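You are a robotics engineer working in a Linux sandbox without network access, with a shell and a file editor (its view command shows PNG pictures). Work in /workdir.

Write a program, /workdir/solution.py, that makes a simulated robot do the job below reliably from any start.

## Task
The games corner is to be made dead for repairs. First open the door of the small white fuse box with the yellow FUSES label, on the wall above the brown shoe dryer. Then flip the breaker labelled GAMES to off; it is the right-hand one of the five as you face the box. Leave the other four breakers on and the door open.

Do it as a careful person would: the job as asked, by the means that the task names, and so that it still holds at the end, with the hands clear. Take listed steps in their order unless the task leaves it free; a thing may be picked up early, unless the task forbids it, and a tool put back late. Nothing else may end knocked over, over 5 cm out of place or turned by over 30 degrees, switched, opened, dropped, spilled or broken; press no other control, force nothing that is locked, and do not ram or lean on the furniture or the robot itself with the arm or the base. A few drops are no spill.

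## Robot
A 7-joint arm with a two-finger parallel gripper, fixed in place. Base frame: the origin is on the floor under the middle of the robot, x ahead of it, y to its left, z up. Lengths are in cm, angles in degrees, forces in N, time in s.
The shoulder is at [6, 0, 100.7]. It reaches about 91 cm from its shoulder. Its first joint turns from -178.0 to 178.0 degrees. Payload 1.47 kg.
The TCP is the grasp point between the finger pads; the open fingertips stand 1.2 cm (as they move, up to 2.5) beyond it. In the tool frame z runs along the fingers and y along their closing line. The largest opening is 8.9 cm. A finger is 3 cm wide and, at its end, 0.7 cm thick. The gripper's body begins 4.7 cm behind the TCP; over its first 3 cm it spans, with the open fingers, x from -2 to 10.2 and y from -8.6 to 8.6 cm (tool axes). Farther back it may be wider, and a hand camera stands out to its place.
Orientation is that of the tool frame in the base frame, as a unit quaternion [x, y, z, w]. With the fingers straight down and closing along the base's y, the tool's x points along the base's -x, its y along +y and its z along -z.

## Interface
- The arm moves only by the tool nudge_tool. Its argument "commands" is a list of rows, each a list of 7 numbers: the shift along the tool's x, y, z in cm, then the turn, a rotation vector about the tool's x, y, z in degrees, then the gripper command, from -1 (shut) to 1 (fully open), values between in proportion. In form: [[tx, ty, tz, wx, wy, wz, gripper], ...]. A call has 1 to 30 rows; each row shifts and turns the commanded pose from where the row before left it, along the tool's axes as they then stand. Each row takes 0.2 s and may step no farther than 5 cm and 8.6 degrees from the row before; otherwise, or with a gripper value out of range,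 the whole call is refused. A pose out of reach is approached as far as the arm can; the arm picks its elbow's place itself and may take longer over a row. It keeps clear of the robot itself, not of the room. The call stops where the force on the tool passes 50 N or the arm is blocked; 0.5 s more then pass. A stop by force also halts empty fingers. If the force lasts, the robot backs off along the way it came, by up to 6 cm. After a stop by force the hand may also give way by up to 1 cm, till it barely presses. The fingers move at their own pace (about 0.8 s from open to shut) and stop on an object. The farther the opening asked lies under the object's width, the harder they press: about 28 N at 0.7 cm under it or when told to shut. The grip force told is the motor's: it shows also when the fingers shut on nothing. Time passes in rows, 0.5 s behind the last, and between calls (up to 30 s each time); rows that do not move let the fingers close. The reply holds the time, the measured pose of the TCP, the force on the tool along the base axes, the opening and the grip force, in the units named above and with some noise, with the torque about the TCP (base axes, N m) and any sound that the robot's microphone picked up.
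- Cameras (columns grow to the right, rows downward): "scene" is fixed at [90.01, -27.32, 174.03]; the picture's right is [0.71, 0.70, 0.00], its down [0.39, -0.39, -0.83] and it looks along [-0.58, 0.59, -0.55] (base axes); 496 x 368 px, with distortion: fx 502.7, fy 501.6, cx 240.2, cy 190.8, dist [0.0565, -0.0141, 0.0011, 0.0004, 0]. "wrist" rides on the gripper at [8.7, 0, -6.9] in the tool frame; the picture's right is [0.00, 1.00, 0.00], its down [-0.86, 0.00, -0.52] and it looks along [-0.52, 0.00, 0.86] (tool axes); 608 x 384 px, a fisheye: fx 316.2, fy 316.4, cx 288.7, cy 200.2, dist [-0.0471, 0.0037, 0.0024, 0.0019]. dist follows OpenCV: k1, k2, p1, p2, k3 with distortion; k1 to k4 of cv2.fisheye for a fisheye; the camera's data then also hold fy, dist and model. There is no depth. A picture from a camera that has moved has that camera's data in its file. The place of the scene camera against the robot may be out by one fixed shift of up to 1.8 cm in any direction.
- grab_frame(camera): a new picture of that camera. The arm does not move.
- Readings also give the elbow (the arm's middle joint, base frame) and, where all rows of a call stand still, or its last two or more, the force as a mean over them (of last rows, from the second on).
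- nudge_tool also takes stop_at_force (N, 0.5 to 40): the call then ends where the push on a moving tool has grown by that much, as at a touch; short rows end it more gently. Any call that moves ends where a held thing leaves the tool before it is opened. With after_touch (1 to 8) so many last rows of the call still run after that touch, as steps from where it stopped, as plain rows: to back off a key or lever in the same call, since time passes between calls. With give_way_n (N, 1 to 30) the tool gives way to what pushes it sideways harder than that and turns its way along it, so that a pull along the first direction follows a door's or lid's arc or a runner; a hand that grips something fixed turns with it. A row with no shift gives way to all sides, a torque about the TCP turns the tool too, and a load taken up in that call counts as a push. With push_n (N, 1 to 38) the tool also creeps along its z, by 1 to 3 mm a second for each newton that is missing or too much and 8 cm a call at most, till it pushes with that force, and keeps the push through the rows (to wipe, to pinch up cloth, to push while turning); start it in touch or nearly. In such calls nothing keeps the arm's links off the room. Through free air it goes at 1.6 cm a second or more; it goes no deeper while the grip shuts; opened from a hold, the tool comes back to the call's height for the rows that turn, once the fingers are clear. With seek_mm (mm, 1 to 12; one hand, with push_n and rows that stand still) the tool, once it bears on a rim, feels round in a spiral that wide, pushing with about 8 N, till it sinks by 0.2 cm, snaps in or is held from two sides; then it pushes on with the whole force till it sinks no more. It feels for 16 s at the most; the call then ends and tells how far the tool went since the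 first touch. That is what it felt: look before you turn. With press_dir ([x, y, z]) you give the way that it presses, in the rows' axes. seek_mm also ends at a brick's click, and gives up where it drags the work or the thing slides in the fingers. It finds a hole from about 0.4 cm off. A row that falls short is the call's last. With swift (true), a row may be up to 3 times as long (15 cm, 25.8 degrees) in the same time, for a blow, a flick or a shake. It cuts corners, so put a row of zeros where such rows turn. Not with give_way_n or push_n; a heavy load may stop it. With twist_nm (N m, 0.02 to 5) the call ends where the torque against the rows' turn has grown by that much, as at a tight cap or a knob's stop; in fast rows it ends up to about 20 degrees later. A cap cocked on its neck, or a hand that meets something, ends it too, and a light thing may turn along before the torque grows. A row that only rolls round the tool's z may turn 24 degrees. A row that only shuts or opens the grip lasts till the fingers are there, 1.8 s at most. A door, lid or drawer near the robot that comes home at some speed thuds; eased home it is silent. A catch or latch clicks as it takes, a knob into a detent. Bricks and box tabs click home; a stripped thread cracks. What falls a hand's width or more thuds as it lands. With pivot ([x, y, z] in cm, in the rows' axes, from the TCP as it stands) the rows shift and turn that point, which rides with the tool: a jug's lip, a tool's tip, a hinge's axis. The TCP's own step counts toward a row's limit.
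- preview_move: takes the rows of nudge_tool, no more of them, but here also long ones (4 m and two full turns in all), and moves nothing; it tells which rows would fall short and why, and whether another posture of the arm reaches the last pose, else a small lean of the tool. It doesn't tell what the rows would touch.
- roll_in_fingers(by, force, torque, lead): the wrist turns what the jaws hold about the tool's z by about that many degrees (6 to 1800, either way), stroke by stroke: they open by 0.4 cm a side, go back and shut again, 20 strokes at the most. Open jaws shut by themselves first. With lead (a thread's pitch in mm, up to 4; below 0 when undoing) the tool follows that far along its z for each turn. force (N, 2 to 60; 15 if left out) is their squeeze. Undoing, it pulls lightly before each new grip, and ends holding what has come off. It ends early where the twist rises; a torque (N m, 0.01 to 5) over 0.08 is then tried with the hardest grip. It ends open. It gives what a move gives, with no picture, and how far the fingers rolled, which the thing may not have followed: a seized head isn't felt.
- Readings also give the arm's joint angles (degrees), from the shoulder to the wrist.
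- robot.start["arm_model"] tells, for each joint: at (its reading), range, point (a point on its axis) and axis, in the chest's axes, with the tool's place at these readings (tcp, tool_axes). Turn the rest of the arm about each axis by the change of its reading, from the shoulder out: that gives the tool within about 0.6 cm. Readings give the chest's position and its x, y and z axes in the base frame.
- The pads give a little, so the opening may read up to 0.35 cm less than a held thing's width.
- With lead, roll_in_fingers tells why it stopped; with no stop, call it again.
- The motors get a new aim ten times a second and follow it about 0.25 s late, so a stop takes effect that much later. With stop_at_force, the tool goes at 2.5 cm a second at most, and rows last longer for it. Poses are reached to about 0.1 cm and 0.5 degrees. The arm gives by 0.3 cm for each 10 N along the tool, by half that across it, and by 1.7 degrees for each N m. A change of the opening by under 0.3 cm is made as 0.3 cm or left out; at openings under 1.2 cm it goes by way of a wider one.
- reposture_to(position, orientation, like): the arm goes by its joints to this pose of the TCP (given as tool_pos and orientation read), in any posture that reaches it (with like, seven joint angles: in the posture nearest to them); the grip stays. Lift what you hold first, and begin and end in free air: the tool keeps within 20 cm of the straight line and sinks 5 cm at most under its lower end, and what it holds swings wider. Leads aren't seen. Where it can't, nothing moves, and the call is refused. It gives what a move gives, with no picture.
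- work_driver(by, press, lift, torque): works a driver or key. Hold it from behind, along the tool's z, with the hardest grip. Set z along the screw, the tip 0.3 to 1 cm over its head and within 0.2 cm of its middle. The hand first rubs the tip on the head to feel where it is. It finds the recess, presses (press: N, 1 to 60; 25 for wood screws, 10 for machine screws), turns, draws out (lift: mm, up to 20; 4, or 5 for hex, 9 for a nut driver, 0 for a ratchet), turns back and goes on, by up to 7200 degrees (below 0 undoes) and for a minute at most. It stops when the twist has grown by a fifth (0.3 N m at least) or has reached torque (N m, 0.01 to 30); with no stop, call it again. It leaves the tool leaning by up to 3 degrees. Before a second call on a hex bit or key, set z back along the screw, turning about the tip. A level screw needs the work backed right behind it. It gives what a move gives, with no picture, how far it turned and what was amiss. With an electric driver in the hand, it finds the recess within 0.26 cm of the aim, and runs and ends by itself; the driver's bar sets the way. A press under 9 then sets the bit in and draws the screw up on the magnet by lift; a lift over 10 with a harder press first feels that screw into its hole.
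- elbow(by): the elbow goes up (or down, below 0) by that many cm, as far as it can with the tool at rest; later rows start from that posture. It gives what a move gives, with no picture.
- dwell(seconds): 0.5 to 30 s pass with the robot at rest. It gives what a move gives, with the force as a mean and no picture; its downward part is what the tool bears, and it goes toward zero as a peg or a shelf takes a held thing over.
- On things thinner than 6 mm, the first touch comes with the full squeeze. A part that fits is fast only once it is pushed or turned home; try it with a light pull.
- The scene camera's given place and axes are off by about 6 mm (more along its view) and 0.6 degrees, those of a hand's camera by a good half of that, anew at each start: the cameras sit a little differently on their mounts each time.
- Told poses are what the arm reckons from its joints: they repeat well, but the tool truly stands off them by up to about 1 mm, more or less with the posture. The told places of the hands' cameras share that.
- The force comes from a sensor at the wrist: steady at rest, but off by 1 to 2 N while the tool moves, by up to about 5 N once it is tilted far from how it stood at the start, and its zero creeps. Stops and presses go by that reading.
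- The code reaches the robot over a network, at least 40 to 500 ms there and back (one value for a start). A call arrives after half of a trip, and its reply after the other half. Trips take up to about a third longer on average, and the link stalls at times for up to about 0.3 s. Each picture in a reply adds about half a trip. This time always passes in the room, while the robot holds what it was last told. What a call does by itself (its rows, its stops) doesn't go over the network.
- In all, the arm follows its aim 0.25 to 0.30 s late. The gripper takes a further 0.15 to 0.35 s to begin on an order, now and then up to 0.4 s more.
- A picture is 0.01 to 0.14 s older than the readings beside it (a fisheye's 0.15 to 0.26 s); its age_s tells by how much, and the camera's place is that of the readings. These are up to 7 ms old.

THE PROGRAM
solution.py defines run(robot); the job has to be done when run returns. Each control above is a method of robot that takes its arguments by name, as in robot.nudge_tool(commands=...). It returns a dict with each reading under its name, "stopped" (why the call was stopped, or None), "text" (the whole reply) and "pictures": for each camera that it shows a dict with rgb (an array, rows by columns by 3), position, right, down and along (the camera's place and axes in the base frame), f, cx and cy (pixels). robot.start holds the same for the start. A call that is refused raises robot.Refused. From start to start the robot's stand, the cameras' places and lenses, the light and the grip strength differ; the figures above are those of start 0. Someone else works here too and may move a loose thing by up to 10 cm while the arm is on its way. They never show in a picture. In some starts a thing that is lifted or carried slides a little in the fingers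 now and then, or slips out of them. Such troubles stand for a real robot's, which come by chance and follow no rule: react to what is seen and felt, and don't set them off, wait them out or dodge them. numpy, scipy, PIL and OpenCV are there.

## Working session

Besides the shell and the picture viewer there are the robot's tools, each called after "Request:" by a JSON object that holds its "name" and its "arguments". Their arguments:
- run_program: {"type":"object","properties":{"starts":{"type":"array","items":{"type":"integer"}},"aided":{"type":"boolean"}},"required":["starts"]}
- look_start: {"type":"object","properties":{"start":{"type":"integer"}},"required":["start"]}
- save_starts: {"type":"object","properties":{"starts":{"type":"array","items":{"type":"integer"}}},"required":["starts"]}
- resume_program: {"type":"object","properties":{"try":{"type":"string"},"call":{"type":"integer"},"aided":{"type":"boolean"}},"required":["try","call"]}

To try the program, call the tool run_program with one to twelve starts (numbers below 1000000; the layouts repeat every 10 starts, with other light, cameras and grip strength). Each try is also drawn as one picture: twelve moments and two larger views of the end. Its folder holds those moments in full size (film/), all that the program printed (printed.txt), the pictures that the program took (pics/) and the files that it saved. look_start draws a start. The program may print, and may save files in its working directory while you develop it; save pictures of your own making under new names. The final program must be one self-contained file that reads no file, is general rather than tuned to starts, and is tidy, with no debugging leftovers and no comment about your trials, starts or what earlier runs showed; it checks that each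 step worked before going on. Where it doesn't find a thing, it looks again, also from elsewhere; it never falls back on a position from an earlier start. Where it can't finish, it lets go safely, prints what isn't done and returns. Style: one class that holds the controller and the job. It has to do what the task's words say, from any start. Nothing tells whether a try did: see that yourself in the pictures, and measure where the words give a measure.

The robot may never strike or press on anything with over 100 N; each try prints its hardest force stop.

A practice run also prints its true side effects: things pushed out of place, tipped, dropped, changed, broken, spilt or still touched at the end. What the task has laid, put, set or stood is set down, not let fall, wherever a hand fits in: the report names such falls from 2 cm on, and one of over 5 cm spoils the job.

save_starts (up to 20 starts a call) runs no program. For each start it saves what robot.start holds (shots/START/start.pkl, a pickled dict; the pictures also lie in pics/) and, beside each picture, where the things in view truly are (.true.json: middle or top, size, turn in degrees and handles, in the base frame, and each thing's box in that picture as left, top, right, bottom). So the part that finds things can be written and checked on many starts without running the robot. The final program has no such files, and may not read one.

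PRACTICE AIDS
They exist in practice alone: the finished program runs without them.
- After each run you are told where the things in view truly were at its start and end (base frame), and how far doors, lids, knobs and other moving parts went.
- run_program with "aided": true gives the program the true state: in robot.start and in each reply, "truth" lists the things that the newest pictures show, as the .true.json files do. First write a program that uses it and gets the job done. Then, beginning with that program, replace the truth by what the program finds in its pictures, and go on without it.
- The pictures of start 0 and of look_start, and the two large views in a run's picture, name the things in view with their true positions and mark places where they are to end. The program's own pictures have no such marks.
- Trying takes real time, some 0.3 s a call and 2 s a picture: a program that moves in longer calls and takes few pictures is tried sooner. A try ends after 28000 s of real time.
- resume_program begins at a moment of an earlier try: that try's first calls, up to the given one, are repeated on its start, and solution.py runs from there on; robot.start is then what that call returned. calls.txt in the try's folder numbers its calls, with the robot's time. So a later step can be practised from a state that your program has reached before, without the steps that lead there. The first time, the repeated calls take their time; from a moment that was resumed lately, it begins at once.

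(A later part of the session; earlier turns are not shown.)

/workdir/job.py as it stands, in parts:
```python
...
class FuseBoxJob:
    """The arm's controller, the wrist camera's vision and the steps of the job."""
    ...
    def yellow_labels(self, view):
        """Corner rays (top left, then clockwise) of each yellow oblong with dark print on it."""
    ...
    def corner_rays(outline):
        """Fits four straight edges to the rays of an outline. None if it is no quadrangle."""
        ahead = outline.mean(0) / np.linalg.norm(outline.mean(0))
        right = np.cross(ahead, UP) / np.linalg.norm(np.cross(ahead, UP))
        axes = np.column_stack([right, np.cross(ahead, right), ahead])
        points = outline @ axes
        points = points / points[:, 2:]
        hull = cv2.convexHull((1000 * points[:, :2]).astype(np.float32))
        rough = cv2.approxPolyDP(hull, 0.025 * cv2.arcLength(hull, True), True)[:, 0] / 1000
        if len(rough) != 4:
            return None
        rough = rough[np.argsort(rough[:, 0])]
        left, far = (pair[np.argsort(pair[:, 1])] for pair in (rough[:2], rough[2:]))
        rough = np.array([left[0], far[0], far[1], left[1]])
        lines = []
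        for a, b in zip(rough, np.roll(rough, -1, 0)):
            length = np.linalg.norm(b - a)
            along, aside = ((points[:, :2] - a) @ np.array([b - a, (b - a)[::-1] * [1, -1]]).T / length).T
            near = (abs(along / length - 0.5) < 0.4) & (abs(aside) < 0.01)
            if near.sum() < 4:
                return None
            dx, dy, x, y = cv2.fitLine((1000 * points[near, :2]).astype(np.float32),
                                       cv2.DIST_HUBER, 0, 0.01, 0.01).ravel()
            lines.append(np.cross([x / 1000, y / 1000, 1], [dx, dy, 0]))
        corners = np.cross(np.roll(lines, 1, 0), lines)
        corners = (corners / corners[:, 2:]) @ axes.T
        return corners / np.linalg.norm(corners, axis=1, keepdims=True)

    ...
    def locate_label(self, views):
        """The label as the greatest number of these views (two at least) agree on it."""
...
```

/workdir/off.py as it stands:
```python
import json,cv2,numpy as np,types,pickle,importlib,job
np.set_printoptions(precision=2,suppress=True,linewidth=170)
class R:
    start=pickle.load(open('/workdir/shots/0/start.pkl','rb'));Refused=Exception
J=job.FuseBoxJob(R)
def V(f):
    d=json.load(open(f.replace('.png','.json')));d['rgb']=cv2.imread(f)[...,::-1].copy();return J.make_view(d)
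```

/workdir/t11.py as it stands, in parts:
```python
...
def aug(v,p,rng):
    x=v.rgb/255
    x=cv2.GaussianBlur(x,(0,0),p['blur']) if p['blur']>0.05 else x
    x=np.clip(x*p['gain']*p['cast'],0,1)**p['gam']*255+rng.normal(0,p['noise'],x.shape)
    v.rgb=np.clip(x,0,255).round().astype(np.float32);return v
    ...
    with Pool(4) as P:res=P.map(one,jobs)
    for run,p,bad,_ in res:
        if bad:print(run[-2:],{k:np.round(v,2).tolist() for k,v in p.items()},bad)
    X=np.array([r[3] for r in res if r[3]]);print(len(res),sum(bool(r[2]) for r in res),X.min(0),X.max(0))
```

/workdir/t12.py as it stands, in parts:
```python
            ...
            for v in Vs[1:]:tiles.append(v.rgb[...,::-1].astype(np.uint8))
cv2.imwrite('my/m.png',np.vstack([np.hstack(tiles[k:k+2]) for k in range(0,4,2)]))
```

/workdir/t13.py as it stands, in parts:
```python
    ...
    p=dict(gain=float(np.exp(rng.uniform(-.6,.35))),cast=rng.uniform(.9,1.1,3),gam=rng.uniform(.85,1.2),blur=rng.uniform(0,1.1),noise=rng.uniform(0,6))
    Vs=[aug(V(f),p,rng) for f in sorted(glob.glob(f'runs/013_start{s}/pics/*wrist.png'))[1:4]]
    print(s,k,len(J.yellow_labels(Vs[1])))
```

```bash
cd /workdir && python3 - <<'EOF'
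s=open('job.py').read()
a='''        hull = cv2.convexHull((1000 * points[:, :2]).astype(np.float32))
        rough = cv2.approxPolyDP(hull, 0.025 * cv2.arcLength(hull, True), True)[:, 0] / 1000
        if len(rough) != 4:
            return None
'''
b='''        rough = cv2.convexHull(points[:, :2].astype(np.float32))[:, 0]
        while len(rough) > 4:
            wedges = np.stack([np.roll(rough, 1, 0) - rough, np.roll(rough, -1, 0) - rough], 1)
            rough = np.delete(rough, abs(np.linalg.det(wedges)).argmin(), 0)
        if len(rough) < 4:
            return None
'''
assert a in s
open('job.py','w').write(s.replace(a,b))
EOF
time OMP_NUM_THREADS=1 python3 t11.py 40
```

```text
20 {'gain': 0.72, 'cast': [0.99, 0.92, 1.0], 'gam': 0.99, 'blur': 0.08, 'noise': 0.59} ['label', 'door']
20 {'gain': 0.95, 'cast': [0.96, 0.92, 1.04], 'gam': 0.88, 'blur': 0.48, 'noise': 2.94} ['label', 'door']
20 {'gain': 0.86, 'cast': [1.0, 1.07, 1.04], 'gam': 0.97, 'blur': 0.97, 'noise': 3.11} ['angle None']
20 {'gain': 1.07, 'cast': [1.02, 0.98, 0.9], 'gam': 1.17, 'blur': 0.97, 'noise': 2.23} ['door']
20 {'gain': 0.83, 'cast': [1.03, 1.06, 0.91], 'gam': 1.17, 'blur': 0.71, 'noise': 1.12} ['label', 'door']
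20 {'gain': 0.92, 'cast': [0.91, 1.07, 0.99], 'gam': 1.01, 'blur': 0.91, 'noise': 3.46} ['label', 'door']
20 {'gain': 0.83, 'cast': [0.97, 1.05, 0.93], 'gam': 0.88, 'blur': 0.13, 'noise': 3.44} ['label']
20 {'gain': 1.06, 'cast': [0.95, 1.05, 1.05], 'gam': 1.19, 'blur': 0.22, 'noise': 2.45} ['label']
20 {'gain': 1.04, 'cast': [1.06, 0.96, 1.08], 'gam': 0.87, 'blur': 1.08, 'noise': 2.42} ['label']
20 {'gain': 0.77, 'cast': [0.98, 1.06, 0.93], 'gam': 1.18, 'blur': 0.87, 'noise': 2.41} ['label']
20 {'gain': 0.85, 'cast': [1.03, 0.96, 1.01], 'gam': 0.98, 'blur': 0.68, 'noise': 1.18} ['label']
20 {'gain': 0.68, 'cast': [1.09, 1.06, 0.94], 'gam': 0.88, 'blur': 0.9, 'noise': 0.44} ['label']
20 {'gain': 0.87, 'cast': [0.92, 1.09, 1.06], 'gam': 1.15, 'blur': 0.16, 'noise': 5.78} ['label', 'door']
20 {'gain': 0.77, 'cast': [1.06, 1.03, 0.98], 'gam': 0.89, 'blur': 0.92, 'noise': 0.05} ['label', 'door']
20 {'gain': 0.67, 'cast': [1.09, 1.08, 0.92], 'gam': 0.92, 'blur': 0.15, 'noise': 0.01} ['label']
20 {'gain': 0.69, 'cast': [1.08, 0.93, 0.99], 'gam': 1.02, 'blur': 0.83, 'noise': 0.72} ['label', 'door']
20 {'gain': 0.58, 'cast': [1.07, 1.09, 1.09], 'gam': 1.06, 'blur': 0.82, 'noise': 2.04} ['angle None']
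20 {'gain': 0.73, 'cast': [0.95, 1.04, 0.94], 'gam': 1.05, 'blur': 0.46, 'noise': 3.54} ['label', 'door']
20 {'gain': 1.28, 'cast': [1.05, 0.97, 1.04], 'gam': 1.08, 'blur': 0.46, 'noise': 1.55} ['label', 'door']
20 {'gain': 0.78, 'cast': [1.01, 0.96, 1.04], 'gam': 1.18, 'blur': 1.01, 'noise': 0.36} ['label', 'door']
20 {'gain': 0.95, 'cast': [0.96, 1.07, 0.97], 'gam': 1.18, 'blur': 0.63, 'noise': 0.64} ['label']
20 {'gain': 0.6, 'cast': [0.92, 0.92, 0.92], 'gam': 1.09, 'blur': 0.34, 'noise': 2.09} ['label', 'angle None']
20 {'gain': 0.61, 'cast': [0.97, 1.08, 0.91], 'gam': 1.18, 'blur': 0.68, 'noise': 0.35} ['label']
20 {'gain': 1.06, 'cast': [1.03, 0.91, 0.91], 'gam': 0.93, 'blur': 0.81, 'noise': 0.3} ['label']
20 {'gain': 1.11, 'cast': [1.05, 1.02, 0.99], 'gam': 0.96, 'blur': 0.57, 'noise': 2.65} ['label', 'angle None']
20 {'gain': 0.95, 'cast': [0.98, 0.93, 0.92], 'gam': 1.1, 'blur': 1.05, 'noise': 5.87} ['label']
20 {'gain': 0.7, 'cast': [1.06, 1.05, 0.99], 'gam': 0.92, 'blur': 0.1, 'noise': 2.36} ['label']
20 {'gain': 0.75, 'cast': [1.02, 0.95, 0.98], 'gam': 0.98, 'blur': 0.04, 'noise': 0.46} ['door']
20 {'gain': 0.86, 'cast': [0.98, 0.96, 0.99], 'gam': 1.16, 'blur': 0.86, 'noise': 0.84} ['label']
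20 {'gain': 0.97, 'cast': [0.97, 0.97, 1.1], 'gam': 0.88, 'blur': 0.1, 'noise': 2.8} ['label', 'door']
20 {'gain': 1.4, 'cast': [0.92, 1.06, 0.98], 'gam': 1.04, 'blur': 0.95, 'noise': 2.71} ['label']
20 {'gain': 0.93, 'cast': [0.93, 1.06, 0.91], 'gam': 1.19, 'blur': 0.22, 'noise': 2.78} ['label']
20 {'gain': 0.59, 'cast': [0.96, 1.01, 1.06], 'gam': 1.04, 'blur': 0.35, 'noise': 2.95} ['door']
20 {'gain': 0.68, 'cast': [1.08, 0.98, 0.97], 'gam': 0.86, 'blur': 0.21, 'noise': 1.17} ['label', 'door']
20 {'gain': 1.38, 'cast': [0.96, 1.03, 1.08], 'gam': 0.9, 'blur': 0.79, 'noise': 1.27} ['label', 'angle None']
20 {'gain': 1.08, 'cast': [1.07, 1.01, 1.03], 'gam': 1.03, 'blur': 0.25, 'noise': 5.62} ['label', 'angle None']
21 {'gain': 1.15, 'cast': [1.02, 1.04, 0.92], 'gam': 1.07, 'blur': 1.08, 'noise': 2.54} ['door']
21 {'gain': 0.78, 'cast': [0.92, 1.1, 0.92], 'gam': 0.91, 'blur': 1.05, 'noise': 4.22} ['label', 'door']
21 {'gain': 1.13, 'cast': [1.09, 1.02, 0.96], 'gam': 1.07, 'blur': 0.04, 'noise': 1.51} ['label']
21 {'gain': 0.67, 'cast': [0.91, 1.03, 0.92], 'gam': 0.92, 'blur': 0.91, 'noise': 1.72} ['label']
21 {'gain': 0.87, 'cast': [1.01, 0.95, 1.04], 'gam': 0.99, 'blur': 0.15, 'noise': 5.09} ['label', 'door']
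21 {'gain': 0.65, 'cast': [0.94, 0.95, 0.97], 'gam': 1.04, 'blur': 1.04, 'noise': 5.54} ['label', 'angle None']
21 {'gain': 1.37, 'cast': [0.91, 1.08, 0.96], 'gam': 0.92, 'blur': 0.05, 'noise': 1.69} ['label']
21 {'gain': 0.63, 'cast': [0.92, 0.91, 0.99], 'gam': 0.97, 'blur': 0.53, 'noise': 2.22} ['label', 'door']
21 {'gain': 1.32, 'cast': [1.1, 1.05, 0.93], 'gam': 0.92, 'blur': 0.92, 'noise': 5.91} ['label']
21 {'gain': 0.64, 'cast': [0.96, 1.07, 0.99], 'gam': 1.08, 'blur': 0.9, 'noise': 3.09} ['label', 'door']
21 {'gain': 0.76, 'cast': [1.04, 0.91, 0.93], 'gam': 1.16, 'blur': 0.78, 'noise': 2.22} ['door']
21 {'gain': 0.58, 'cast': [0.97, 1.0, 0.91], 'gam': 0.91, 'blur': 0.52, 'noise': 4.98} ['label']
21 {'gain': 0.73, 'cast': [0.99, 1.06, 1.09], 'gam': 1.0, 'blur': 0.8, 'noise': 5.8} ['label']
21 {'gain': 1.11, 'cast': [0.95, 1.05, 1.01], 'gam': 0.96, 'blur': 0.39, 'noise': 5.04} ['label']
21 {'gain': 0.99, 'cast': [1.09, 1.05, 0.91], 'gam': 0.86, 'blur': 0.92, 'noise': 5.5} ['label']
21 {'gain': 0.79, 'cast': [0.9, 0.98, 0.95], 'gam': 0.99, 'blur': 1.04, 'noise': 4.12} ['label', 'door']
21 {'gain': 1.27, 'cast': [1.09, 0.91, 1.09], 'gam': 0.98, 'blur': 0.39, 'noise': 2.85} ['label']
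21 {'gain': 0.64, 'cast': [1.08, 0.94, 1.01], 'gam': 0.97, 'blur': 0.03, 'noise': 4.74} ['door']
21 {'gain': 0.67, 'cast': [0.96, 0.94, 1.05], 'gam': 1.04, 'blur': 0.17, 'noise': 0.3} ['label']
21 {'gain': 1.36, 'cast': [0.99, 0.96, 1.01], 'gam': 1.01, 'blur': 0.47, 'noise': 1.96} ['door']
21 {'gain': 0.62, 'cast': [0.94, 0.94, 1.04], 'gam': 1.11, 'blur': 0.96, 'noise': 5.64} ['door']
21 {'gain': 1.0, 'cast': [0.93, 1.09, 0.96], 'gam': 0.94, 'blur': 0.4, 'noise': 4.54} ['label']
21 {'gain': 0.71, 'cast': [1.02, 1.01, 1.0], 'gam': 1.02, 'blur': 0.96, 'noise': 4.69} ['label', 'angle None']
21 {'gain': 0.58, 'cast': [1.0, 1.08, 0.93], 'gam': 0.94, 'blur': 0.42, 'noise': 0.9} ['label', 'door']
21 {'gain': 0.68, 'cast': [0.93, 0.92, 0.96], 'gam': 1.15, 'blur': 0.97, 'noise': 1.93} ['door']
21 {'gain': 0.85, 'cast': [0.92, 1.02, 1.08], 'gam': 1.2, 'blur': 0.06, 'noise': 2.96} ['label']
21 {'gain': 1.41, 'cast': [1.05, 0.91, 1.03], 'gam': 0.88, 'blur': 0.21, 'noise': 1.91} ['label']
21 {'gain': 1.31, 'cast': [0.93, 1.04, 1.04], 'gam': 0.85, 'blur': 0.7, 'noise': 5.1} ['label']
21 {'gain': 0.73, 'cast': [1.08, 0.92, 1.05], 'gam': 1.01, 'blur': 0.97, 'noise': 3.58} ['label']
21 {'gain': 0.62, 'cast': [1.07, 0.92, 0.94], 'gam': 1.09, 'blur': 1.05, 'noise': 5.61} ['label', 'door']
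21 {'gain': 0.55, 'cast': [1.03, 1.06, 1.0], 'gam': 1.01, 'blur': 0.36, 'noise': 3.35} ['label', 'angle None']
21 {'gain': 0.78, 'cast': [1.09, 0.92, 0.92], 'gam': 0.91, 'blur': 0.47, 'noise': 1.29} ['label']
21 {'gain': 0.6, 'cast': [1.1, 1.04, 1.01], 'gam': 1.06, 'blur': 0.9, 'noise': 5.47} ['door']
21 {'gain': 0.96, 'cast': [0.91, 0.95, 1.03], 'gam': 0.86, 'blur': 0.52, 'noise': 5.59} ['label', 'door']
21 {'gain': 0.59, 'cast': [1.07, 0.93, 1.03], 'gam': 1.0, 'blur': 0.27, 'noise': 3.2} ['label']
21 {'gain': 0.74, 'cast': [0.95, 1.03, 0.91], 'gam': 1.04, 'blur': 0.66, 'noise': 3.69} ['label']
21 {'gain': 1.31, 'cast': [0.95, 0.97, 1.02], 'gam': 0.91, 'blur': 0.17, 'noise': 2.86} ['label', 'door']
22 {'gain': 0.78, 'cast': [0.94, 0.92, 1.03], 'gam': 1.01, 'blur': 1.09, 'noise': 5.11} ['label', 'door']
22 {'gain': 0.55, 'cast': [1.08, 1.02, 1.03], 'gam': 1.03, 'blur': 0.82, 'noise': 4.73} ['label']
22 {'gain': 0.76, 'cast': [1.06, 0.96, 0.94], 'gam': 0.94, 'blur': 1.0, 'noise': 4.48} ['door']
22 {'gain': 0.95, 'cast': [0.97, 0.97, 0.97], 'gam': 1.09, 'blur': 0.8, 'noise': 1.74} ['label']
22 {'gain': 0.84, 'cast': [0.9, 1.01, 0.93], 'gam': 1.18, 'blur': 0.61, 'noise': 3.25} ['door']
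22 {'gain': 0.68, 'cast': [1.07, 1.04, 0.96], 'gam': 1.0, 'blur': 0.49, 'noise': 3.04} ['label']
22 {'gain': 1.08, 'cast': [1.05, 1.05, 0.94], 'gam': 0.86, 'blur': 0.95, 'noise': 5.55} ['label', 'angle None']
22 {'gain': 0.59, 'cast': [0.91, 1.03, 1.01], 'gam': 1.16, 'blur': 0.76, 'noise': 1.59} ['label', 'angle None']
22 {'gain': 1.05, 'cast': [1.03, 0.98, 1.09], 'gam': 1.07, 'blur': 0.8, 'noise': 4.04} ['door']
22 {'gain': 0.73, 'cast': [1.1, 1.05, 1.09], 'gam': 1.13, 'blur': 1.04, 'noise': 2.85} ['label']
22 {'gain': 0.61, 'cast': [1.04, 1.08, 1.08], 'gam': 0.93, 'blur': 0.77, 'noise': 3.69} ['label']
22 {'gain': 0.99, 'cast': [0.99, 0.98, 1.08], 'gam': 1.14, 'blur': 0.22, 'noise': 5.47} ['label']
22 {'gain': 1.06, 'cast': [1.03, 1.09, 0.98], 'gam': 1.09, 'blur': 0.51, 'noise': 2.03} ['label']
22 {'gain': 1.2, 'cast': [0.9, 0.98, 0.98], 'gam': 1.05, 'blur': 0.88, 'noise': 5.4} ['label']
22 {'gain': 0.85, 'cast': [1.05, 0.94, 1.05], 'gam': 1.08, 'blur': 0.03, 'noise': 1.72} ['label', 'door']
22 {'gain': 1.33, 'cast': [0.91, 0.99, 1.02], 'gam': 1.01, 'blur': 0.96, 'noise': 2.0} ['label']
22 {'gain': 0.87, 'cast': [0.94, 1.06, 0.94], 'gam': 0.91, 'blur': 0.03, 'noise': 5.67} ['label']
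22 {'gain': 0.68, 'cast': [1.01, 1.03, 0.98], 'gam': 0.95, 'blur': 1.05, 'noise': 3.09} ['label']
22 {'gain': 0.71, 'cast': [0.98, 0.93, 0.92], 'gam': 1.1, 'blur': 1.1, 'noise': 2.4} ['label', 'door']
22 {'gain': 0.6, 'cast': [0.94, 1.06, 1.0], 'gam': 0.91, 'blur': 0.09, 'noise': 5.39} ['angle None']
22 {'gain': 1.01, 'cast': [1.02, 0.91, 0.99], 'gam': 1.13, 'blur': 0.21, 'noise': 3.8} ['label', 'door']
22 {'gain': 0.87, 'cast': [1.06, 0.93, 1.02], 'gam': 0.92, 'blur': 1.0, 'noise': 2.56} ['label']
22 {'gain': 0.94, 'cast': [1.08, 0.97, 0.92], 'gam': 1.17, 'blur': 0.67, 'noise': 5.69} ['label', 'angle None']
22 {'gain': 0.98, 'cast': [1.05, 0.95, 1.05], 'gam': 1.01, 'blur': 1.0, 'noise': 0.69} ['label']
22 {'gain': 1.08, 'cast': [1.06, 0.93, 0.9], 'gam': 0.93, 'blur': 0.78, 'noise': 0.37} ['door']
22 {'gain': 0.66, 'cast': [1.05, 1.0, 0.9], 'gam': 1.09, 'blur': 0.45, 'noise': 1.21} ['label']
22 {'gain': 1.05, 'cast': [0.98, 1.06, 0.94], 'gam': 1.03, 'blur': 0.99, 'noise': 3.23} ['label', 'door']
22 {'gain': 1.17, 'cast': [1.09, 1.04, 1.07], 'gam': 0.99, 'blur': 0.23, 'noise': 0.12} ['label']
22 {'gain': 1.34, 'cast': [0.94, 0.9, 0.9], 'gam': 0.92, 'blur': 0.41, 'noise': 1.9} ['label']
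22 {'gain': 0.87, 'cast': [1.01, 0.94, 1.06], 'gam': 1.14, 'blur': 0.56, 'noise': 4.91} ['label', 'angle None']
23 {'gain': 1.06, 'cast': [1.03, 0.93, 0.92], 'gam': 1.08, 'blur': 0.94, 'noise': 1.21} ['label']
23 {'gain': 0.76, 'cast': [1.08, 1.08, 1.05], 'gam': 1.14, 'blur': 0.29, 'noise': 0.53} ['label']
23 {'gain': 0.6, 'cast': [0.94, 0.92, 0.99], 'gam': 1.09, 'blur': 0.6, 'noise': 4.57} ['door']
23 {'gain': 1.32, 'cast': [0.96, 0.91, 0.98], 'gam': 1.08, 'blur': 0.45, 'noise': 2.14} ['label']
23 {'gain': 0.84, 'cast': [1.08, 0.91, 1.02], 'gam': 1.2, 'blur': 0.44, 'noise': 3.25} ['label', 'door']
23 {'gain': 1.06, 'cast': [1.0, 1.07, 1.03], 'gam': 1.0, 'blur': 0.29, 'noise': 4.39} ['label']
23 {'gain': 1.4, 'cast': [0.94, 0.9, 0.95], 'gam': 0.95, 'blur': 0.78, 'noise': 1.77} ['label']
23 {'gain': 1.03, 'cast': [1.05, 1.05, 1.06], 'gam': 1.09, 'blur': 1.02, 'noise': 5.71} ['label']
23 {'gain': 0.8, 'cast': [1.03, 1.0, 1.08], 'gam': 1.09, 'blur': 0.2, 'noise': 0.68} ['label']
23 {'gain': 1.03, 'cast': [1.09, 1.08, 1.03], 'gam': 1.09, 'blur': 0.62, 'noise': 5.67} ['label']
23 {'gain': 0.75, 'cast': [0.96, 1.08, 1.06], 'gam': 1.06, 'blur': 1.05, 'noise': 5.91} ['label']
23 {'gain': 1.24, 'cast': [1.01, 0.99, 1.05], 'gam': 0.9, 'blur': 0.53, 'noise': 4.52} ['label']
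23 {'gain': 1.16, 'cast': [1.06, 1.01, 0.94], 'gam': 1.06, 'blur': 1.05, 'noise': 1.09} ['label']
23 {'gain': 1.05, 'cast': [0.96, 0.94, 1.01], 'gam': 0.98, 'blur': 0.34, 'noise': 1.12} ['label']
23 {'gain': 0.58, 'cast': [0.98, 1.05, 0.93], 'gam': 1.03, 'blur': 0.06, 'noise': 5.91} ['label', 'door']
23 {'gain': 0.59, 'cast': [0.96, 1.06, 0.91], 'gam': 1.03, 'blur': 0.24, 'noise': 0.35} ['door']
23 {'gain': 0.78, 'cast': [1.01, 1.05, 1.08], 'gam': 0.88, 'blur': 0.81, 'noise': 2.26} ['label']
23 {'gain': 0.6, 'cast': [1.01, 0.92, 1.01], 'gam': 1.08, 'blur': 0.58, 'noise': 0.51} ['label', 'door']
23 {'gain': 0.87, 'cast': [1.05, 0.99, 0.96], 'gam': 0.9, 'blur': 0.87, 'noise': 1.2} ['label', 'door']
23 {'gain': 1.27, 'cast': [0.98, 1.05, 0.96], 'gam': 1.18, 'blur': 0.28, 'noise': 4.15} ['label']
23 {'gain': 1.02, 'cast': [1.07, 1.0, 1.03], 'gam': 1.17, 'blur': 0.8, 'noise': 2.87} ['label']
23 {'gain': 0.76, 'cast': [1.02, 0.99, 0.93], 'gam': 1.11, 'blur': 0.15, 'noise': 3.88} ['label']
23 {'gain': 0.99, 'cast': [0.98, 1.05, 0.93], 'gam': 1.0, 'blur': 0.31, 'noise': 2.47} ['label']
23 {'gain': 0.88, 'cast': [0.96, 1.08, 1.08], 'gam': 1.08, 'blur': 1.05, 'noise': 5.81} ['label', 'door']
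23 {'gain': 1.26, 'cast': [0.94, 1.06, 1.1], 'gam': 1.05, 'blur': 1.05, 'noise': 1.05} ['label', 'door']
23 {'gain': 1.28, 'cast': [0.97, 0.98, 1.08], 'gam': 0.86, 'blur': 0.57, 'noise': 2.77} ['label', 'angle None']
23 {'gain': 0.81, 'cast': [1.06, 1.09, 1.0], 'gam': 1.12, 'blur': 0.81, 'noise': 0.86} ['label']
24 {'gain': 0.75, 'cast': [0.95, 0.97, 1.08], 'gam': 1.07, 'blur': 0.05, 'noise': 5.32} ['angle None']
24 {'gain': 1.04, 'cast': [0.94, 0.96, 1.06], 'gam': 1.2, 'blur': 0.16, 'noise': 0.47} ['angle None']
24 {'gain': 1.17, 'cast': [1.03, 1.04, 1.05], 'gam': 1.2, 'blur': 0.88, 'noise': 0.51} ['door']
24 {'gain': 0.9, 'cast': [1.04, 0.93, 0.93], 'gam': 0.88, 'blur': 0.42, 'noise': 1.01} ['label']
24 {'gain': 0.76, 'cast': [0.96, 0.95, 0.95], 'gam': 0.86, 'blur': 0.7, 'noise': 4.57} ['label']
24 {'gain': 0.61, 'cast': [1.08, 0.95, 0.91], 'gam': 1.11, 'blur': 0.83, 'noise': 5.13} ['label']
24 {'gain': 0.56, 'cast': [1.08, 0.95, 0.99], 'gam': 1.18, 'blur': 0.59, 'noise': 1.19} ['label']
24 {'gain': 0.77, 'cast': [0.96, 0.95, 0.95], 'gam': 0.87, 'blur': 0.73, 'noise': 5.85} ['angle None']
24 {'gain': 0.76, 'cast': [1.04, 1.05, 1.06], 'gam': 0.88, 'blur': 0.83, 'noise': 5.18} ['angle None']
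24 {'gain': 1.4, 'cast': [1.05, 0.93, 1.03], 'gam': 1.08, 'blur': 0.73, 'noise': 4.8} ['label']
24 {'gain': 0.77, 'cast': [0.95, 1.06, 0.93], 'gam': 1.18, 'blur': 0.54, 'noise': 1.72} ['label']
24 {'gain': 0.94, 'cast': [1.03, 1.05, 0.99], 'gam': 1.18, 'blur': 0.94, 'noise': 1.28} ['door']
24 {'gain': 1.05, 'cast': [1.05, 1.02, 0.9], 'gam': 1.0, 'blur': 0.45, 'noise': 4.07} ['label']
24 {'gain': 0.58, 'cast': [1.0, 1.05, 0.97], 'gam': 1.07, 'blur': 0.07, 'noise': 5.64} ['label']
24 {'gain': 0.66, 'cast': [1.04, 1.07, 1.08], 'gam': 1.03, 'blur': 0.3, 'noise': 5.25} ['label', 'angle None']
24 {'gain': 0.75, 'cast': [0.92, 0.93, 1.06], 'gam': 1.05, 'blur': 0.5, 'noise': 3.36} ['door']
24 {'gain': 0.79, 'cast': [1.06, 1.0, 0.98], 'gam': 0.88, 'blur': 0.23, 'noise': 4.27} ['label', 'door']
24 {'gain': 1.08, 'cast': [0.97, 0.99, 0.94], 'gam': 0.91, 'blur': 0.84, 'noise': 3.67} ['angle None']
24 {'gain': 0.7, 'cast': [0.91, 1.05, 1.02], 'gam': 1.14, 'blur': 0.94, 'noise': 5.68} ['label']
24 {'gain': 0.69, 'cast': [1.03, 1.02, 0.9], 'gam': 1.01, 'blur': 0.33, 'noise': 4.62} ['label']
< truncated lines 151-154 >
...9} ['label']
25 {'gain': 1.18, 'cast': [0.9, 1.0, 0.92], 'gam': 0.94, 'blur': 0.94, 'noise': 1.82} ['label']
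25 {'gain': 1.13, 'cast': [1.04, 1.08, 1.09], 'gam': 0.98, 'blur': 0.89, 'noise': 0.08} ['label']
25 {'gain': 1.26, 'cast': [1.04, 1.09, 1.01], 'gam': 0.89, 'blur': 0.47, 'noise': 2.19} ['label']
25 {'gain': 1.27, 'cast': [1.08, 0.96, 1.07], 'gam': 1.17, 'blur': 0.95, 'noise': 3.77} ['label']
25 {'gain': 0.68, 'cast': [1.0, 1.09, 1.0], 'gam': 0.86, 'blur': 0.07, 'noise': 2.57} ['angle None']
25 {'gain': 0.91, 'cast': [1.03, 1.02, 0.95], 'gam': 1.19, 'blur': 0.56, 'noise': 2.13} ['label']
25 {'gain': 0.99, 'cast': [1.1, 1.06, 1.02], 'gam': 0.94, 'blur': 0.68, 'noise': 0.25} ['label']
25 {'gain': 1.28, 'cast': [1.01, 0.95, 1.09], 'gam': 0.92, 'blur': 0.34, 'noise': 4.3} ['label', 'angle None']
25 {'gain': 0.87, 'cast': [0.92, 0.99, 1.03], 'gam': 0.98, 'blur': 0.11, 'noise': 4.14} ['label']
25 {'gain': 0.57, 'cast': [1.08, 0.91, 0.9], 'gam': 0.98, 'blur': 1.01, 'noise': 1.63} ['label', 'angle None']
25 {'gain': 1.07, 'cast': [1.06, 0.91, 0.92], 'gam': 0.88, 'blur': 0.14, 'noise': 5.01} ['door']
25 {'gain': 0.79, 'cast': [0.92, 1.01, 1.01], 'gam': 0.91, 'blur': 0.2, 'noise': 1.22} ['label']
25 {'gain': 1.34, 'cast': [1.02, 1.06, 1.04], 'gam': 1.08, 'blur': 0.6, 'noise': 4.44} ['label']
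25 {'gain': 1.07, 'cast': [1.07, 0.94, 1.1], 'gam': 1.19, 'blur': 0.3, 'noise': 3.08} ['door']
25 {'gain': 0.86, 'cast': [0.92, 0.99, 0.96], 'gam': 1.08, 'blur': 0.49, 'noise': 0.49} ['label']
25 {'gain': 0.58, 'cast': [1.02, 0.92, 0.93], 'gam': 0.93, 'blur': 0.05, 'noise': 3.61} ['label']
25 {'gain': 1.08, 'cast': [1.09, 1.09, 0.9], 'gam': 0.85, 'blur': 0.51, 'noise': 4.36} ['label']
25 {'gain': 1.16, 'cast': [1.04, 1.09, 0.98], 'gam': 1.03, 'blur': 0.56, 'noise': 2.05} ['label', 'angle None']
25 {'gain': 1.31, 'cast': [1.02, 0.96, 1.09], 'gam': 1.12, 'blur': 0.28, 'noise': 3.71} ['angle None']
25 {'gain': 0.69, 'cast': [1.08, 1.1, 1.06], 'gam': 0.93, 'blur': 0.56, 'noise': 5.2} ['label']
25 {'gain': 0.68, 'cast': [1.02, 0.93, 0.91], 'gam': 0.89, 'blur': 0.03, 'noise': 3.45} ['label', 'angle None']
25 {'gain': 0.83, 'cast': [1.07, 1.08, 0.91], 'gam': 0.92, 'blur': 0.78, 'noise': 4.0} ['label']
25 {'gain': 1.38, 'cast': [0.91, 0.92, 0.98], 'gam': 0.98, 'blur': 0.92, 'noise': 5.43} ['label', 'angle None']
25 {'gain': 1.24, 'cast': [1.06, 1.08, 1.05], 'gam': 0.86, 'blur': 0.37, 'noise': 5.35} ['label', 'door']
25 {'gain': 1.05, 'cast': [1.09, 0.93, 1.0], 'gam': 1.19, 'blur': 0.82, 'noise': 4.63} ['label']
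25 {'gain': 0.98, 'cast': [1.06, 1.04, 0.98], 'gam': 1.11, 'blur': 0.16, 'noise': 0.11} ['label']
25 {'gain': 0.64, 'cast': [1.02, 1.04, 1.04], 'gam': 0.88, 'blur': 0.3, 'noise': 2.55} ['label']
25 {'gain': 0.82, 'cast': [1.02, 0.98, 1.07], 'gam': 1.1, 'blur': 0.94, 'noise': 5.38} ['label', 'angle None']
25 {'gain': 1.14, 'cast': [0.9, 0.98, 0.92], 'gam': 0.93, 'blur': 0.63, 'noise': 3.87} ['label']
26 {'gain': 1.09, 'cast': [0.91, 1.05, 1.01], 'gam': 1.03, 'blur': 0.16, 'noise': 3.42} ['label']
26 {'gain': 1.02, 'cast': [0.91, 1.09, 1.03], 'gam': 0.88, 'blur': 0.92, 'noise': 4.25} ['label']
26 {'gain': 0.67, 'cast': [0.91, 1.06, 0.92], 'gam': 0.92, 'blur': 0.92, 'noise': 3.12} ['label', 'door']
26 {'gain': 1.32, 'cast': [0.91, 1.07, 1.01], 'gam': 1.1, 'blur': 0.01, 'noise': 3.09} ['label']
26 {'gain': 1.2, 'cast': [0.93, 0.99, 1.07], 'gam': 0.95, 'blur': 1.04, 'noise': 4.92} ['label']
26 {'gain': 0.81, 'cast': [1.03, 0.91, 0.9], 'gam': 1.01, 'blur': 0.9, 'noise': 1.22} ['label', 'angle None']
26 {'gain': 1.01, 'cast': [1.04, 1.08, 0.91], 'gam': 1.0, 'blur': 0.94, 'noise': 2.91} ['label']
26 {'gain': 0.85, 'cast': [0.91, 1.03, 1.07], 'gam': 1.15, 'blur': 0.19, 'noise': 2.56} ['label', 'door']
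26 {'gain': 1.19, 'cast': [0.9, 0.99, 0.93], 'gam': 1.08, 'blur': 0.49, 'noise': 5.15} ['label']
26 {'gain': 1.25, 'cast': [0.97, 1.0, 1.02], 'gam': 0.95, 'blur': 1.08, 'noise': 5.51} ['label']
26 {'gain': 1.26, 'cast': [1.0, 1.03, 0.9], 'gam': 1.1, 'blur': 0.65, 'noise': 3.68} ['label']
26 {'gain': 0.75, 'cast': [1.02, 0.91, 1.07], 'gam': 1.16, 'blur': 1.02, 'noise': 3.47} ['label']
26 {'gain': 1.22, 'cast': [1.06, 1.03, 0.93], 'gam': 1.06, 'blur': 0.84, 'noise': 0.73} ['label']
26 {'gain': 1.02, 'cast': [1.09, 1.05, 0.98], 'gam': 1.11, 'blur': 0.93, 'noise': 0.27} ['label']
26 {'gain': 0.58, 'cast': [0.92, 0.98, 0.93], 'gam': 1.03, 'blur': 1.05, 'noise': 4.96} ['label', 'door']
26 {'gain': 0.59, 'cast': [1.06, 1.04, 0.98], 'gam': 1.11, 'blur': 0.86, 'noise': 1.75} ['label']
26 {'gain': 0.97, 'cast': [1.02, 1.02, 1.06], 'gam': 1.15, 'blur': 0.17, 'noise': 4.34} ['label']
26 {'gain': 0.91, 'cast': [0.96, 0.9, 0.97], 'gam': 0.99, 'blur': 0.66, 'noise': 5.22} ['label', 'door']
26 {'gain': 1.29, 'cast': [1.01, 0.97, 0.93], 'gam': 0.88, 'blur': 0.92, 'noise': 1.64} ['label']
26 {'gain': 0.75, 'cast': [0.95, 0.91, 1.1], 'gam': 0.91, 'blur': 0.93, 'noise': 4.71} ['label']
26 {'gain': 0.72, 'cast': [1.09, 0.94, 1.06], 'gam': 0.89, 'blur': 0.36, 'noise': 0.59} ['label']
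26 {'gain': 0.57, 'cast': [1.02, 1.02, 0.91], 'gam': 0.97, 'blur': 0.9, 'noise': 5.54} ['label']
26 {'gain': 0.77, 'cast': [0.99, 1.09, 0.96], 'gam': 1.19, 'blur': 0.51, 'noise': 2.96} ['label']
26 {'gain': 1.35, 'cast': [0.94, 1.0, 1.0], 'gam': 0.91, 'blur': 0.52, 'noise': 4.05} ['label']
26 {'gain': 0.66, 'cast': [1.0, 0.97, 0.9], 'gam': 1.07, 'blur': 0.7, 'noise': 0.83} ['label']
27 {'gain': 1.06, 'cast': [0.96, 0.92, 0.96], 'gam': 1.18, 'blur': 0.87, 'noise': 0.06} ['label', 'angle None']
27 {'gain': 0.56, 'cast': [1.01, 1.01, 0.9], 'gam': 1.17, 'blur': 1.09, 'noise': 2.16} ['label']
27 {'gain': 0.55, 'cast': [0.98, 0.92, 1.0], 'gam': 1.01, 'blur': 0.78, 'noise': 1.79} ['label']
27 {'gain': 0.64, 'cast': [0.92, 1.06, 0.93], 'gam': 0.97, 'blur': 0.05, 'noise': 3.73} ['angle None']
27 {'gain': 0.8, 'cast': [0.99, 0.92, 0.93], 'gam': 0.99, 'blur': 1.02, 'noise': 0.51} ['label', 'door']
27 {'gain': 0.59, 'cast': [0.99, 0.97, 0.96], 'gam': 0.89, 'blur': 1.04, 'noise': 1.81} ['label']
27 {'gain': 0.71, 'cast': [0.91, 1.07, 1.0], 'gam': 1.08, 'blur': 0.6, 'noise': 1.04} ['label', 'door']
27 {'gain': 0.99, 'cast': [1.01, 0.94, 1.02], 'gam': 1.14, 'blur': 0.88, 'noise': 1.23} ['label', 'angle None']
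27 {'gain': 0.72, 'cast': [0.95, 0.9, 1.03], 'gam': 1.12, 'blur': 0.3, 'noise': 4.88} ['label']
27 {'gain': 0.63, 'cast': [1.09, 0.98, 0.93], 'gam': 1.13, 'blur': 0.04, 'noise': 3.86} ['label']
27 {'gain': 0.62, 'cast': [1.03, 1.07, 0.92], 'gam': 1.19, 'blur': 0.02, 'noise': 1.12} ['label']
27 {'gain': 1.15, 'cast': [0.98, 1.06, 1.1], 'gam': 0.99, 'blur': 0.32, 'noise': 2.33} ['label']
27 {'gain': 1.27, 'cast': [1.02, 1.09, 0.94], 'gam': 0.93, 'blur': 0.29, 'noise': 0.41} ['label', 'door']
27 {'gain': 0.85, 'cast': [1.0, 0.95, 0.92], 'gam': 0.99, 'blur': 0.13, 'noise': 2.25} ['label']
27 {'gain': 1.34, 'cast': [0.95, 1.1, 1.08], 'gam': 1.05, 'blur': 0.22, 'noise': 5.07} ['label']
27 {'gain': 0.96, 'cast': [1.09, 1.04, 0.97], 'gam': 0.95, 'blur': 0.55, 'noise': 3.88} ['label']
27 {'gain': 0.95, 'cast': [1.02, 1.0, 0.96], 'gam': 1.12, 'blur': 0.27, 'noise': 2.83} ['label']
27 {'gain': 1.13, 'cast': [1.05, 0.96, 1.1], 'gam': 1.17, 'blur': 0.72, 'noise': 4.45} ['label']
27 {'gain': 0.59, 'cast': [1.07, 1.07, 1.03], 'gam': 1.11, 'blur': 0.4, 'noise': 4.71} ['label']
27 {'gain': 1.14, 'cast': [1.04, 1.0, 1.03], 'gam': 0.94, 'blur': 1.04, 'noise': 0.63} ['label', 'angle None']
27 {'gain': 0.64, 'cast': [1.05, 1.01, 1.09], 'gam': 1.07, 'blur': 0.17, 'noise': 2.21} ['label', 'angle None']
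27 {'gain': 1.2, 'cast': [0.97, 1.09, 1.01], 'gam': 1.19, 'blur': 0.38, 'noise': 2.16} ['label', 'angle None']
27 {'gain': 0.66, 'cast': [0.99, 0.96, 1.04], 'gam': 1.08, 'blur': 0.33, 'noise': 5.82} ['label']
27 {'gain': 0.66, 'cast': [1.06, 0.98, 1.07], 'gam': 1.02, 'blur': 0.9, 'noise': 5.83} ['label', 'angle None']
27 {'gain': 0.72, 'cast': [0.9, 0.97, 1.08], 'gam': 1.14, 'blur': 0.47, 'noise': 1.29} ['label', 'angle None']
27 {'gain': 0.69, 'cast': [0.95, 1.07, 0.98], 'gam': 1.19, 'blur': 0.1, 'noise': 2.29} ['label', 'angle None']
27 {'gain': 0.77, 'cast': [0.9, 0.95, 0.95], 'gam': 1.11, 'blur': 1.05, 'noise': 0.93} ['label', 'door']
27 {'gain': 0.88, 'cast': [1.06, 1.07, 1.02], 'gam': 0.93, 'blur': 1.07, 'noise': 1.75} ['label']
27 {'gain': 0.58, 'cast': [0.98, 1.04, 1.07], 'gam': 1.08, 'blur': 0.69, 'noise': 1.19} ['label']
27 {'gain': 1.21, 'cast': [1.06, 1.07, 0.97], 'gam': 1.11, 'blur': 0.45, 'noise': 5.85} ['label']
27 {'gain': 1.0, 'cast': [1.03, 1.03, 0.97], 'gam': 1.18, 'blur': 0.61, 'noise': 3.28} ['label']
28 {'gain': 1.23, 'cast': [1.08, 1.05, 0.91], 'gam': 0.87, 'blur': 0.36, 'noise': 5.26} ['label', 'door']
28 {'gain': 1.19, 'cast': [0.98, 1.04, 0.94], 'gam': 1.14, 'blur': 0.52, 'noise': 5.91} ['label']
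28 {'gain': 0.68, 'cast': [0.92, 0.95, 0.92], 'gam': 1.18, 'blur': 0.15, 'noise': 1.15} ['label']
28 {'gain': 1.18, 'cast': [1.07, 1.07, 1.02], 'gam': 0.92, 'blur': 0.8, 'noise': 4.74} ['label']
28 {'gain': 0.9, 'cast': [0.95, 1.08, 0.95], 'gam': 0.88, 'blur': 0.72, 'noise': 0.34} ['label']
28 {'gain': 0.94, 'cast': [0.94, 0.93, 1.05], 'gam': 1.05, 'blur': 0.61, 'noise': 3.35} ['label']
28 {'gain': 0.88, 'cast': [0.98, 1.06, 0.99], 'gam': 1.13, 'blur': 0.12, 'noise': 0.88} ['label']
28 {'gain': 0.7, 'cast': [1.06, 0.94, 0.97], 'gam': 0.85, 'blur': 0.78, 'noise': 2.57} ['label']
28 {'gain': 0.74, 'cast': [1.09, 1.07, 0.95], 'gam': 1.05, 'blur': 0.45, 'noise': 5.88} ['label', 'door']
28 {'gain': 0.89, 'cast': [1.02, 0.94, 1.02], 'gam': 0.95, 'blur': 1.02, 'noise': 1.79} ['label']
28 {'gain': 0.71, 'cast': [0.9, 0.91, 0.92], 'gam': 0.87, 'blur': 0.24, 'noise': 1.37} ['label']
28 {'gain': 0.79, 'cast': [1.09, 0.94, 1.03], 'gam': 1.1, 'blur': 0.21, 'noise': 5.0} ['label']
28 {'gain': 0.94, 'cast': [1.05, 1.08, 0.94], 'gam': 0.93, 'blur': 0.44, 'noise': 5.21} ['label']
28 {'gain': 0.56, 'cast': [0.98, 1.02, 0.97], 'gam': 1.1, 'blur': 0.2, 'noise': 1.49} ['label']
28 {'gain': 0.9, 'cast': [0.96, 0.93, 0.9], 'gam': 1.14, 'blur': 0.21, 'noise': 3.56} ['label']
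28 {'gain': 0.8, 'cast': [1.0, 1.04, 1.04], 'gam': 0.9, 'blur': 0.86, 'noise': 0.99} ['label']
28 {'gain': 1.3, 'cast': [0.92, 0.96, 0.97], 'gam': 1.01, 'blur': 0.04, 'noise': 2.69} ['label']
28 {'gain': 0.88, 'cast': [0.92, 1.03, 0.92], 'gam': 1.1, 'blur': 0.72, 'noise': 4.17} ['label']
28 {'gain': 0.87, 'cast': [1.07, 0.94, 0.96], 'gam': 1.02, 'blur': 1.1, 'noise': 0.54} ['label']
28 {'gain': 0.67, 'cast': [0.93, 1.08, 1.05], 'gam': 1.2, 'blur': 0.99, 'noise': 2.95} ['label', 'door']
28 {'gain': 0.86, 'cast': [1.08, 0.91, 1.07], 'gam': 0.88, 'blur': 0.17, 'noise': 0.25} ['label']
28 {'gain': 0.93, 'cast': [1.02, 1.08, 0.98], 'gam': 0.96, 'blur': 0.8, 'noise': 4.89} ['label']
28 {'gain': 1.21, 'cast': [0.97, 1.05, 0.94], 'gam': 0.95, 'blur': 1.05, 'noise': 1.03} ['label', 'doorfit [ 0.37 -0.38  0.24] 33.2 12.7 [29.3  3.1  0. ]', 'angle None']
28 {'gain': 0.62, 'cast': [0.93, 0.95, 0.95], 'gam': 1.18, 'blur': 0.89, 'noise': 1.81} ['label']
28 {'gain': 1.29, 'cast': [0.98, 1.04, 0.91], 'gam': 1.15, 'blur': 0.23, 'noise': 1.17} ['label']
28 {'gain': 0.56, 'cast': [1.06, 1.0, 1.02], 'gam': 0.93, 'blur': 0.41, 'noise': 1.69} ['label']
28 {'gain': 0.61, 'cast': [1.03, 1.05, 1.01], 'gam': 1.14, 'blur': 1.05, 'noise': 4.35} ['label']
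28 {'gain': 1.41, 'cast': [0.93, 1.02, 0.92], 'gam': 1.02, 'blur': 1.0, 'noise': 0.31} ['label']
28 {'gain': 0.56, 'cast': [0.93, 1.06, 0.92], 'gam': 1.01, 'blur': 0.44, 'noise': 2.73} ['label']
29 {'gain': 0.58, 'cast': [1.0, 1.0, 0.95], 'gam': 0.9, 'blur': 0.02, 'noise': 2.36} ['label']
29 {'gain': 1.22, 'cast': [1.06, 0.91, 0.94], 'gam': 0.98, 'blur': 0.54, 'noise': 3.22} ['label']
29 {'gain': 1.17, 'cast': [0.91, 0.98, 1.05], 'gam': 1.03, 'blur': 0.31, 'noise': 2.5} ['label']
29 {'gain': 1.03, 'cast': [0.92, 0.93, 1.03], 'gam': 0.94, 'blur': 1.01, 'noise': 3.37} ['label']
29 {'gain': 0.73, 'cast': [1.0, 0.98, 0.98], 'gam': 1.05, 'blur': 0.85, 'noise': 1.43} ['label', 'door']
29 {'gain': 1.06, 'cast': [1.07, 1.04, 0.93], 'gam': 0.97, 'blur': 0.3, 'noise': 5.26} ['label', 'angle None']
29 {'gain': 0.94, 'cast': [1.01, 0.94, 1.07], 'gam': 1.08, 'blur': 0.11, 'noise': 2.97} ['label']
29 {'gain': 1.01, 'cast': [0.97, 0.96, 0.97], 'gam': 1.04, 'blur': 0.86, 'noise': 1.59} ['label']
29 {'gain': 1.15, 'cast': [0.99, 0.94, 1.06], 'gam': 0.94, 'blur': 0.06, 'noise': 0.35} ['angle None']
29 {'gain': 0.8, 'cast': [1.01, 1.09, 0.9], 'gam': 1.01, 'blur': 0.51, 'noise': 1.27} ['label']
29 {'gain': 0.68, 'cast': [1.08, 1.0, 1.04], 'gam': 1.01, 'blur': 0.9, 'noise': 1.22} ['label']
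29 {'gain': 0.55, 'cast': [0.99, 1.04, 0.99], 'gam': 0.93, 'blur': 0.98, 'noise': 2.51} ['label']
29 {'gain': 0.92, 'cast': [0.99, 1.1, 0.93], 'gam': 1.04, 'blur': 0.3, 'noise': 2.2} ['label']
29 {'gain': 0.81, 'cast': [0.97, 1.07, 1.05], 'gam': 1.19, 'blur': 1.05, 'noise': 3.31} ['label', 'angle None']
29 {'gain': 0.82, 'cast': [0.91, 0.94, 1.0], 'gam': 1.06, 'blur': 0.33, 'noise': 1.34} ['label']
29 {'gain': 1.39, 'cast': [1.05, 0.98, 0.98], 'gam': 1.06, 'blur': 0.86, 'noise': 4.09} ['label']
29 {'gain': 0.63, 'cast': [0.92, 1.03, 1.06], 'gam': 0.99, 'blur': 0.44, 'noise': 1.01} ['label']
29 {'gain': 0.9, 'cast': [0.96, 0.92, 1.06], 'gam': 1.18, 'blur': 1.0, 'noise': 3.1} ['label']
29 {'gain': 0.56, 'cast': [0.99, 1.03, 1.06], 'gam': 0.86, 'blur': 0.62, 'noise': 3.9} ['label']
29 {'gain': 1.28, 'cast': [0.93, 1.07, 0.95], 'gam': 1.2, 'blur': 0.59, 'noise': 3.18} ['label']
29 {'gain': 0.71, 'cast': [1.04, 1.09, 0.9], 'gam': 0.94, 'blur': 1.06, 'noise': 3.89} ['label', 'door']
29 {'gain': 1.4, 'cast': [1.09, 1.08, 1.1], 'gam': 1.02, 'blur': 0.21, 'noise': 3.3} ['label']
29 {'gain': 0.62, 'cast': [0.9, 0.91, 1.03], 'gam': 1.1, 'blur': 0.24, 'noise': 4.29} ['label', 'door']
29 {'gain': 1.22, 'cast': [1.02, 1.03, 1.1], 'gam': 0.95, 'blur': 0.36, 'noise': 2.24} ['label']
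29 {'gain': 0.9, 'cast': [1.07, 1.0, 0.96], 'gam': 0.92, 'blur': 0.15, 'noise': 3.49} ['label']
29 {'gain': 0.88, 'cast': [1.04, 1.09, 0.91], 'gam': 1.04, 'blur': 0.88, 'noise': 0.4} ['label', 'angle None']
29 {'gain': 0.87, 'cast': [1.08, 0.93, 1.04], 'gam': 0.94, 'blur': 0.06, 'noise': 4.59} ['label']
29 {'gain': 0.6, 'cast': [0.9, 1.07, 1.06], 'gam': 1.18, 'blur': 0.06, 'noise': 3.97} ['label']
29 {'gain': 0.76, 'cast': [0.96, 0.94, 1.01], 'gam': 1.18, 'blur': 0.12, 'noise': 4.07} ['label']
29 {'gain': 0.69, 'cast': [0.93, 1.05, 1.0], 'gam': 1.05, 'blur': 0.98, 'noise': 4.02} ['label', 'angle None']
29 {'gain': 0.68, 'cast': [0.94, 1.0, 0.92], 'gam': 1.01, 'blur': 0.01, 'noise': 5.7} ['label', 'angle None']
29 {'gain': 0.66, 'cast': [1.03, 0.96, 0.98], 'gam': 0.98, 'blur': 0.45, 'noise': 2.31} ['angle None']
29 {'gain': 0.58, 'cast': [1.04, 1.08, 0.93], 'gam': 1.09, 'blur': 0.17, 'noise': 3.55} ['label', 'door']
400 301 [27.91 -4.62 -0.09 -0.95  0.29] [28.31 -3.42  0.56 -0.58  0.52]
real	2m25.435s
user	4m22.019s
sys	0m21.186s
```

```bash
cd /workdir && python3 - <<'EOF'
s=open('job.py').read()
a=s.index('        rough = cv2.convexHull(points[:, :2]');b=s.index('        rough = rough[np.argsort(rough[:, 0])]')
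s=s[:a]+'''        hull = cv2.convexHull(points[:, :2].astype(np.float32))[:, 0]
        if len(hull) < 4:
            return None
        fours = hull[np.array(list(combinations(range(len(hull)), 4)))]
        rough = fours[abs(np.linalg.det(fours[:, 2:] - fours[:, :2])).argmax()]
'''+s[b:]
s=s.replace('"""Fits four straight edges to the rays of an outline. None if it is no quadrangle."""','"""Fits straight edges to an outline\'s rays, by the largest quadrangle in it. None if they don\'t fit."""')
open('job.py','w').write(s)
t=open('t11.py').read()
t=t.replace('''    for run,p,bad,_ in res:
        if bad:print''','''    print(collections.Counter(b.split()[0] for r in res for b in r[2]))
    for run,p,bad,_ in [r for r in res if r[2]][:10]:
        if bad:print''').replace('Pool(4)','Pool(2)')
open('t11.py','w').write(t)
EOF
time OMP_NUM_THREADS=1 python3 t11.py 40
```

```text
Counter({'label': 73, 'door': 2, 'angle': 2})
20 {'gain': 0.77, 'cast': [0.98, 1.06, 0.93], 'gam': 1.18, 'blur': 0.87, 'noise': 2.41} ['door']
21 {'gain': 1.15, 'cast': [1.02, 1.04, 0.92], 'gam': 1.07, 'blur': 1.08, 'noise': 2.54} ['door']
21 {'gain': 0.76, 'cast': [1.04, 0.91, 0.93], 'gam': 1.16, 'blur': 0.78, 'noise': 2.22} ['label']
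21 {'gain': 0.58, 'cast': [0.97, 1.0, 0.91], 'gam': 0.91, 'blur': 0.52, 'noise': 4.98} ['label']
21 {'gain': 0.99, 'cast': [1.09, 1.05, 0.91], 'gam': 0.86, 'blur': 0.92, 'noise': 5.5} ['label']
21 {'gain': 0.67, 'cast': [0.96, 0.94, 1.05], 'gam': 1.04, 'blur': 0.17, 'noise': 0.3} ['label']
21 {'gain': 0.62, 'cast': [0.94, 0.94, 1.04], 'gam': 1.11, 'blur': 0.96, 'noise': 5.64} ['label']
21 {'gain': 1.41, 'cast': [1.05, 0.91, 1.03], 'gam': 0.88, 'blur': 0.21, 'noise': 1.91} ['label']
21 {'gain': 0.62, 'cast': [1.07, 0.92, 0.94], 'gam': 1.09, 'blur': 1.05, 'noise': 5.61} ['label']
21 {'gain': 0.6, 'cast': [1.1, 1.04, 1.01], 'gam': 1.06, 'blur': 0.9, 'noise': 5.47} ['angle None']
400 77 [27.91 -4.55 -0.1  -0.95  0.29] [28.33 -3.42  0.53 -0.57  0.54]
real	4m33.962s
user	8m9.558s
sys	0m34.102s
```

```bash
cd /workdir && cat > t14.py <<'EOF'
from t11 import *
from itertools import combinations
UP=job.UP
tiles=[]
def dbg(outline):
    ahead = outline.mean(0) / np.linalg.norm(outline.mean(0))
    right = np.cross(ahead, UP) / np.linalg.norm(np.cross(ahead, UP))
    axes = np.column_stack([right, np.cross(ahead, right), ahead])
    points = outline @ axes;points = points / points[:, 2:]
    hull = cv2.convexHull(points[:, :2].astype(np.float32))[:, 0]
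    fours = hull[np.array(list(combinations(range(len(hull)), 4)))]
    rough = fours[abs(np.linalg.det(fours[:, 2:] - fours[:, :2])).argmax()]
    im=np.full((200,640,3),255,np.uint8);P=lambda p:tuple((p[:2]*1400+[320,100]).astype(int))
    for p in points:cv2.circle(im,P(p),1,(0,0,0),-1)
    for p in rough:cv2.circle(im,P(p),4,(0,0,255),1)
    cv2.putText(im,f'{len(hull)} {o(outline) is not None}',(5,15),0,.5,(255,0,0))
    tiles.append(im);return o(outline)
o=job.FuseBoxJob.corner_rays
n=0
for s in (21,22,25,27):
  m=0
  for k in range(40):
    rng=np.random.default_rng(k*1000+s)
    p=dict(gain=float(np.exp(rng.uniform(-.6,.35))),cast=rng.uniform(.9,1.1,3),gam=rng.uniform(.85,1.2),blur=rng.uniform(0,1.1),noise=rng.uniform(0,6))
    Vs=[aug(V(f),p,rng) for f in sorted(glob.glob(f'runs/013_start{s}/pics/*wrist.png'))[1:4]]
    J.corner_rays=o
    if not J.locate_label(Vs):
        J.corner_rays=dbg;print(s,k,[len(J.yellow_labels(v)) for v in Vs[1:]]);m+=1
        if m==1:break
tiles=tiles[:8]+[tiles[0]*0]*(len(tiles[:8])%2)
cv2.imwrite('my/m.png',np.vstack([np.hstack(tiles[k:k+2]) for k in range(0,len(tiles),2)]))
EOF
python3 t14.py
```

```text
21 11 [0, 1]
22 0 [0, 1]
25 3 [0, 1]
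27 0 [1, 1]
```

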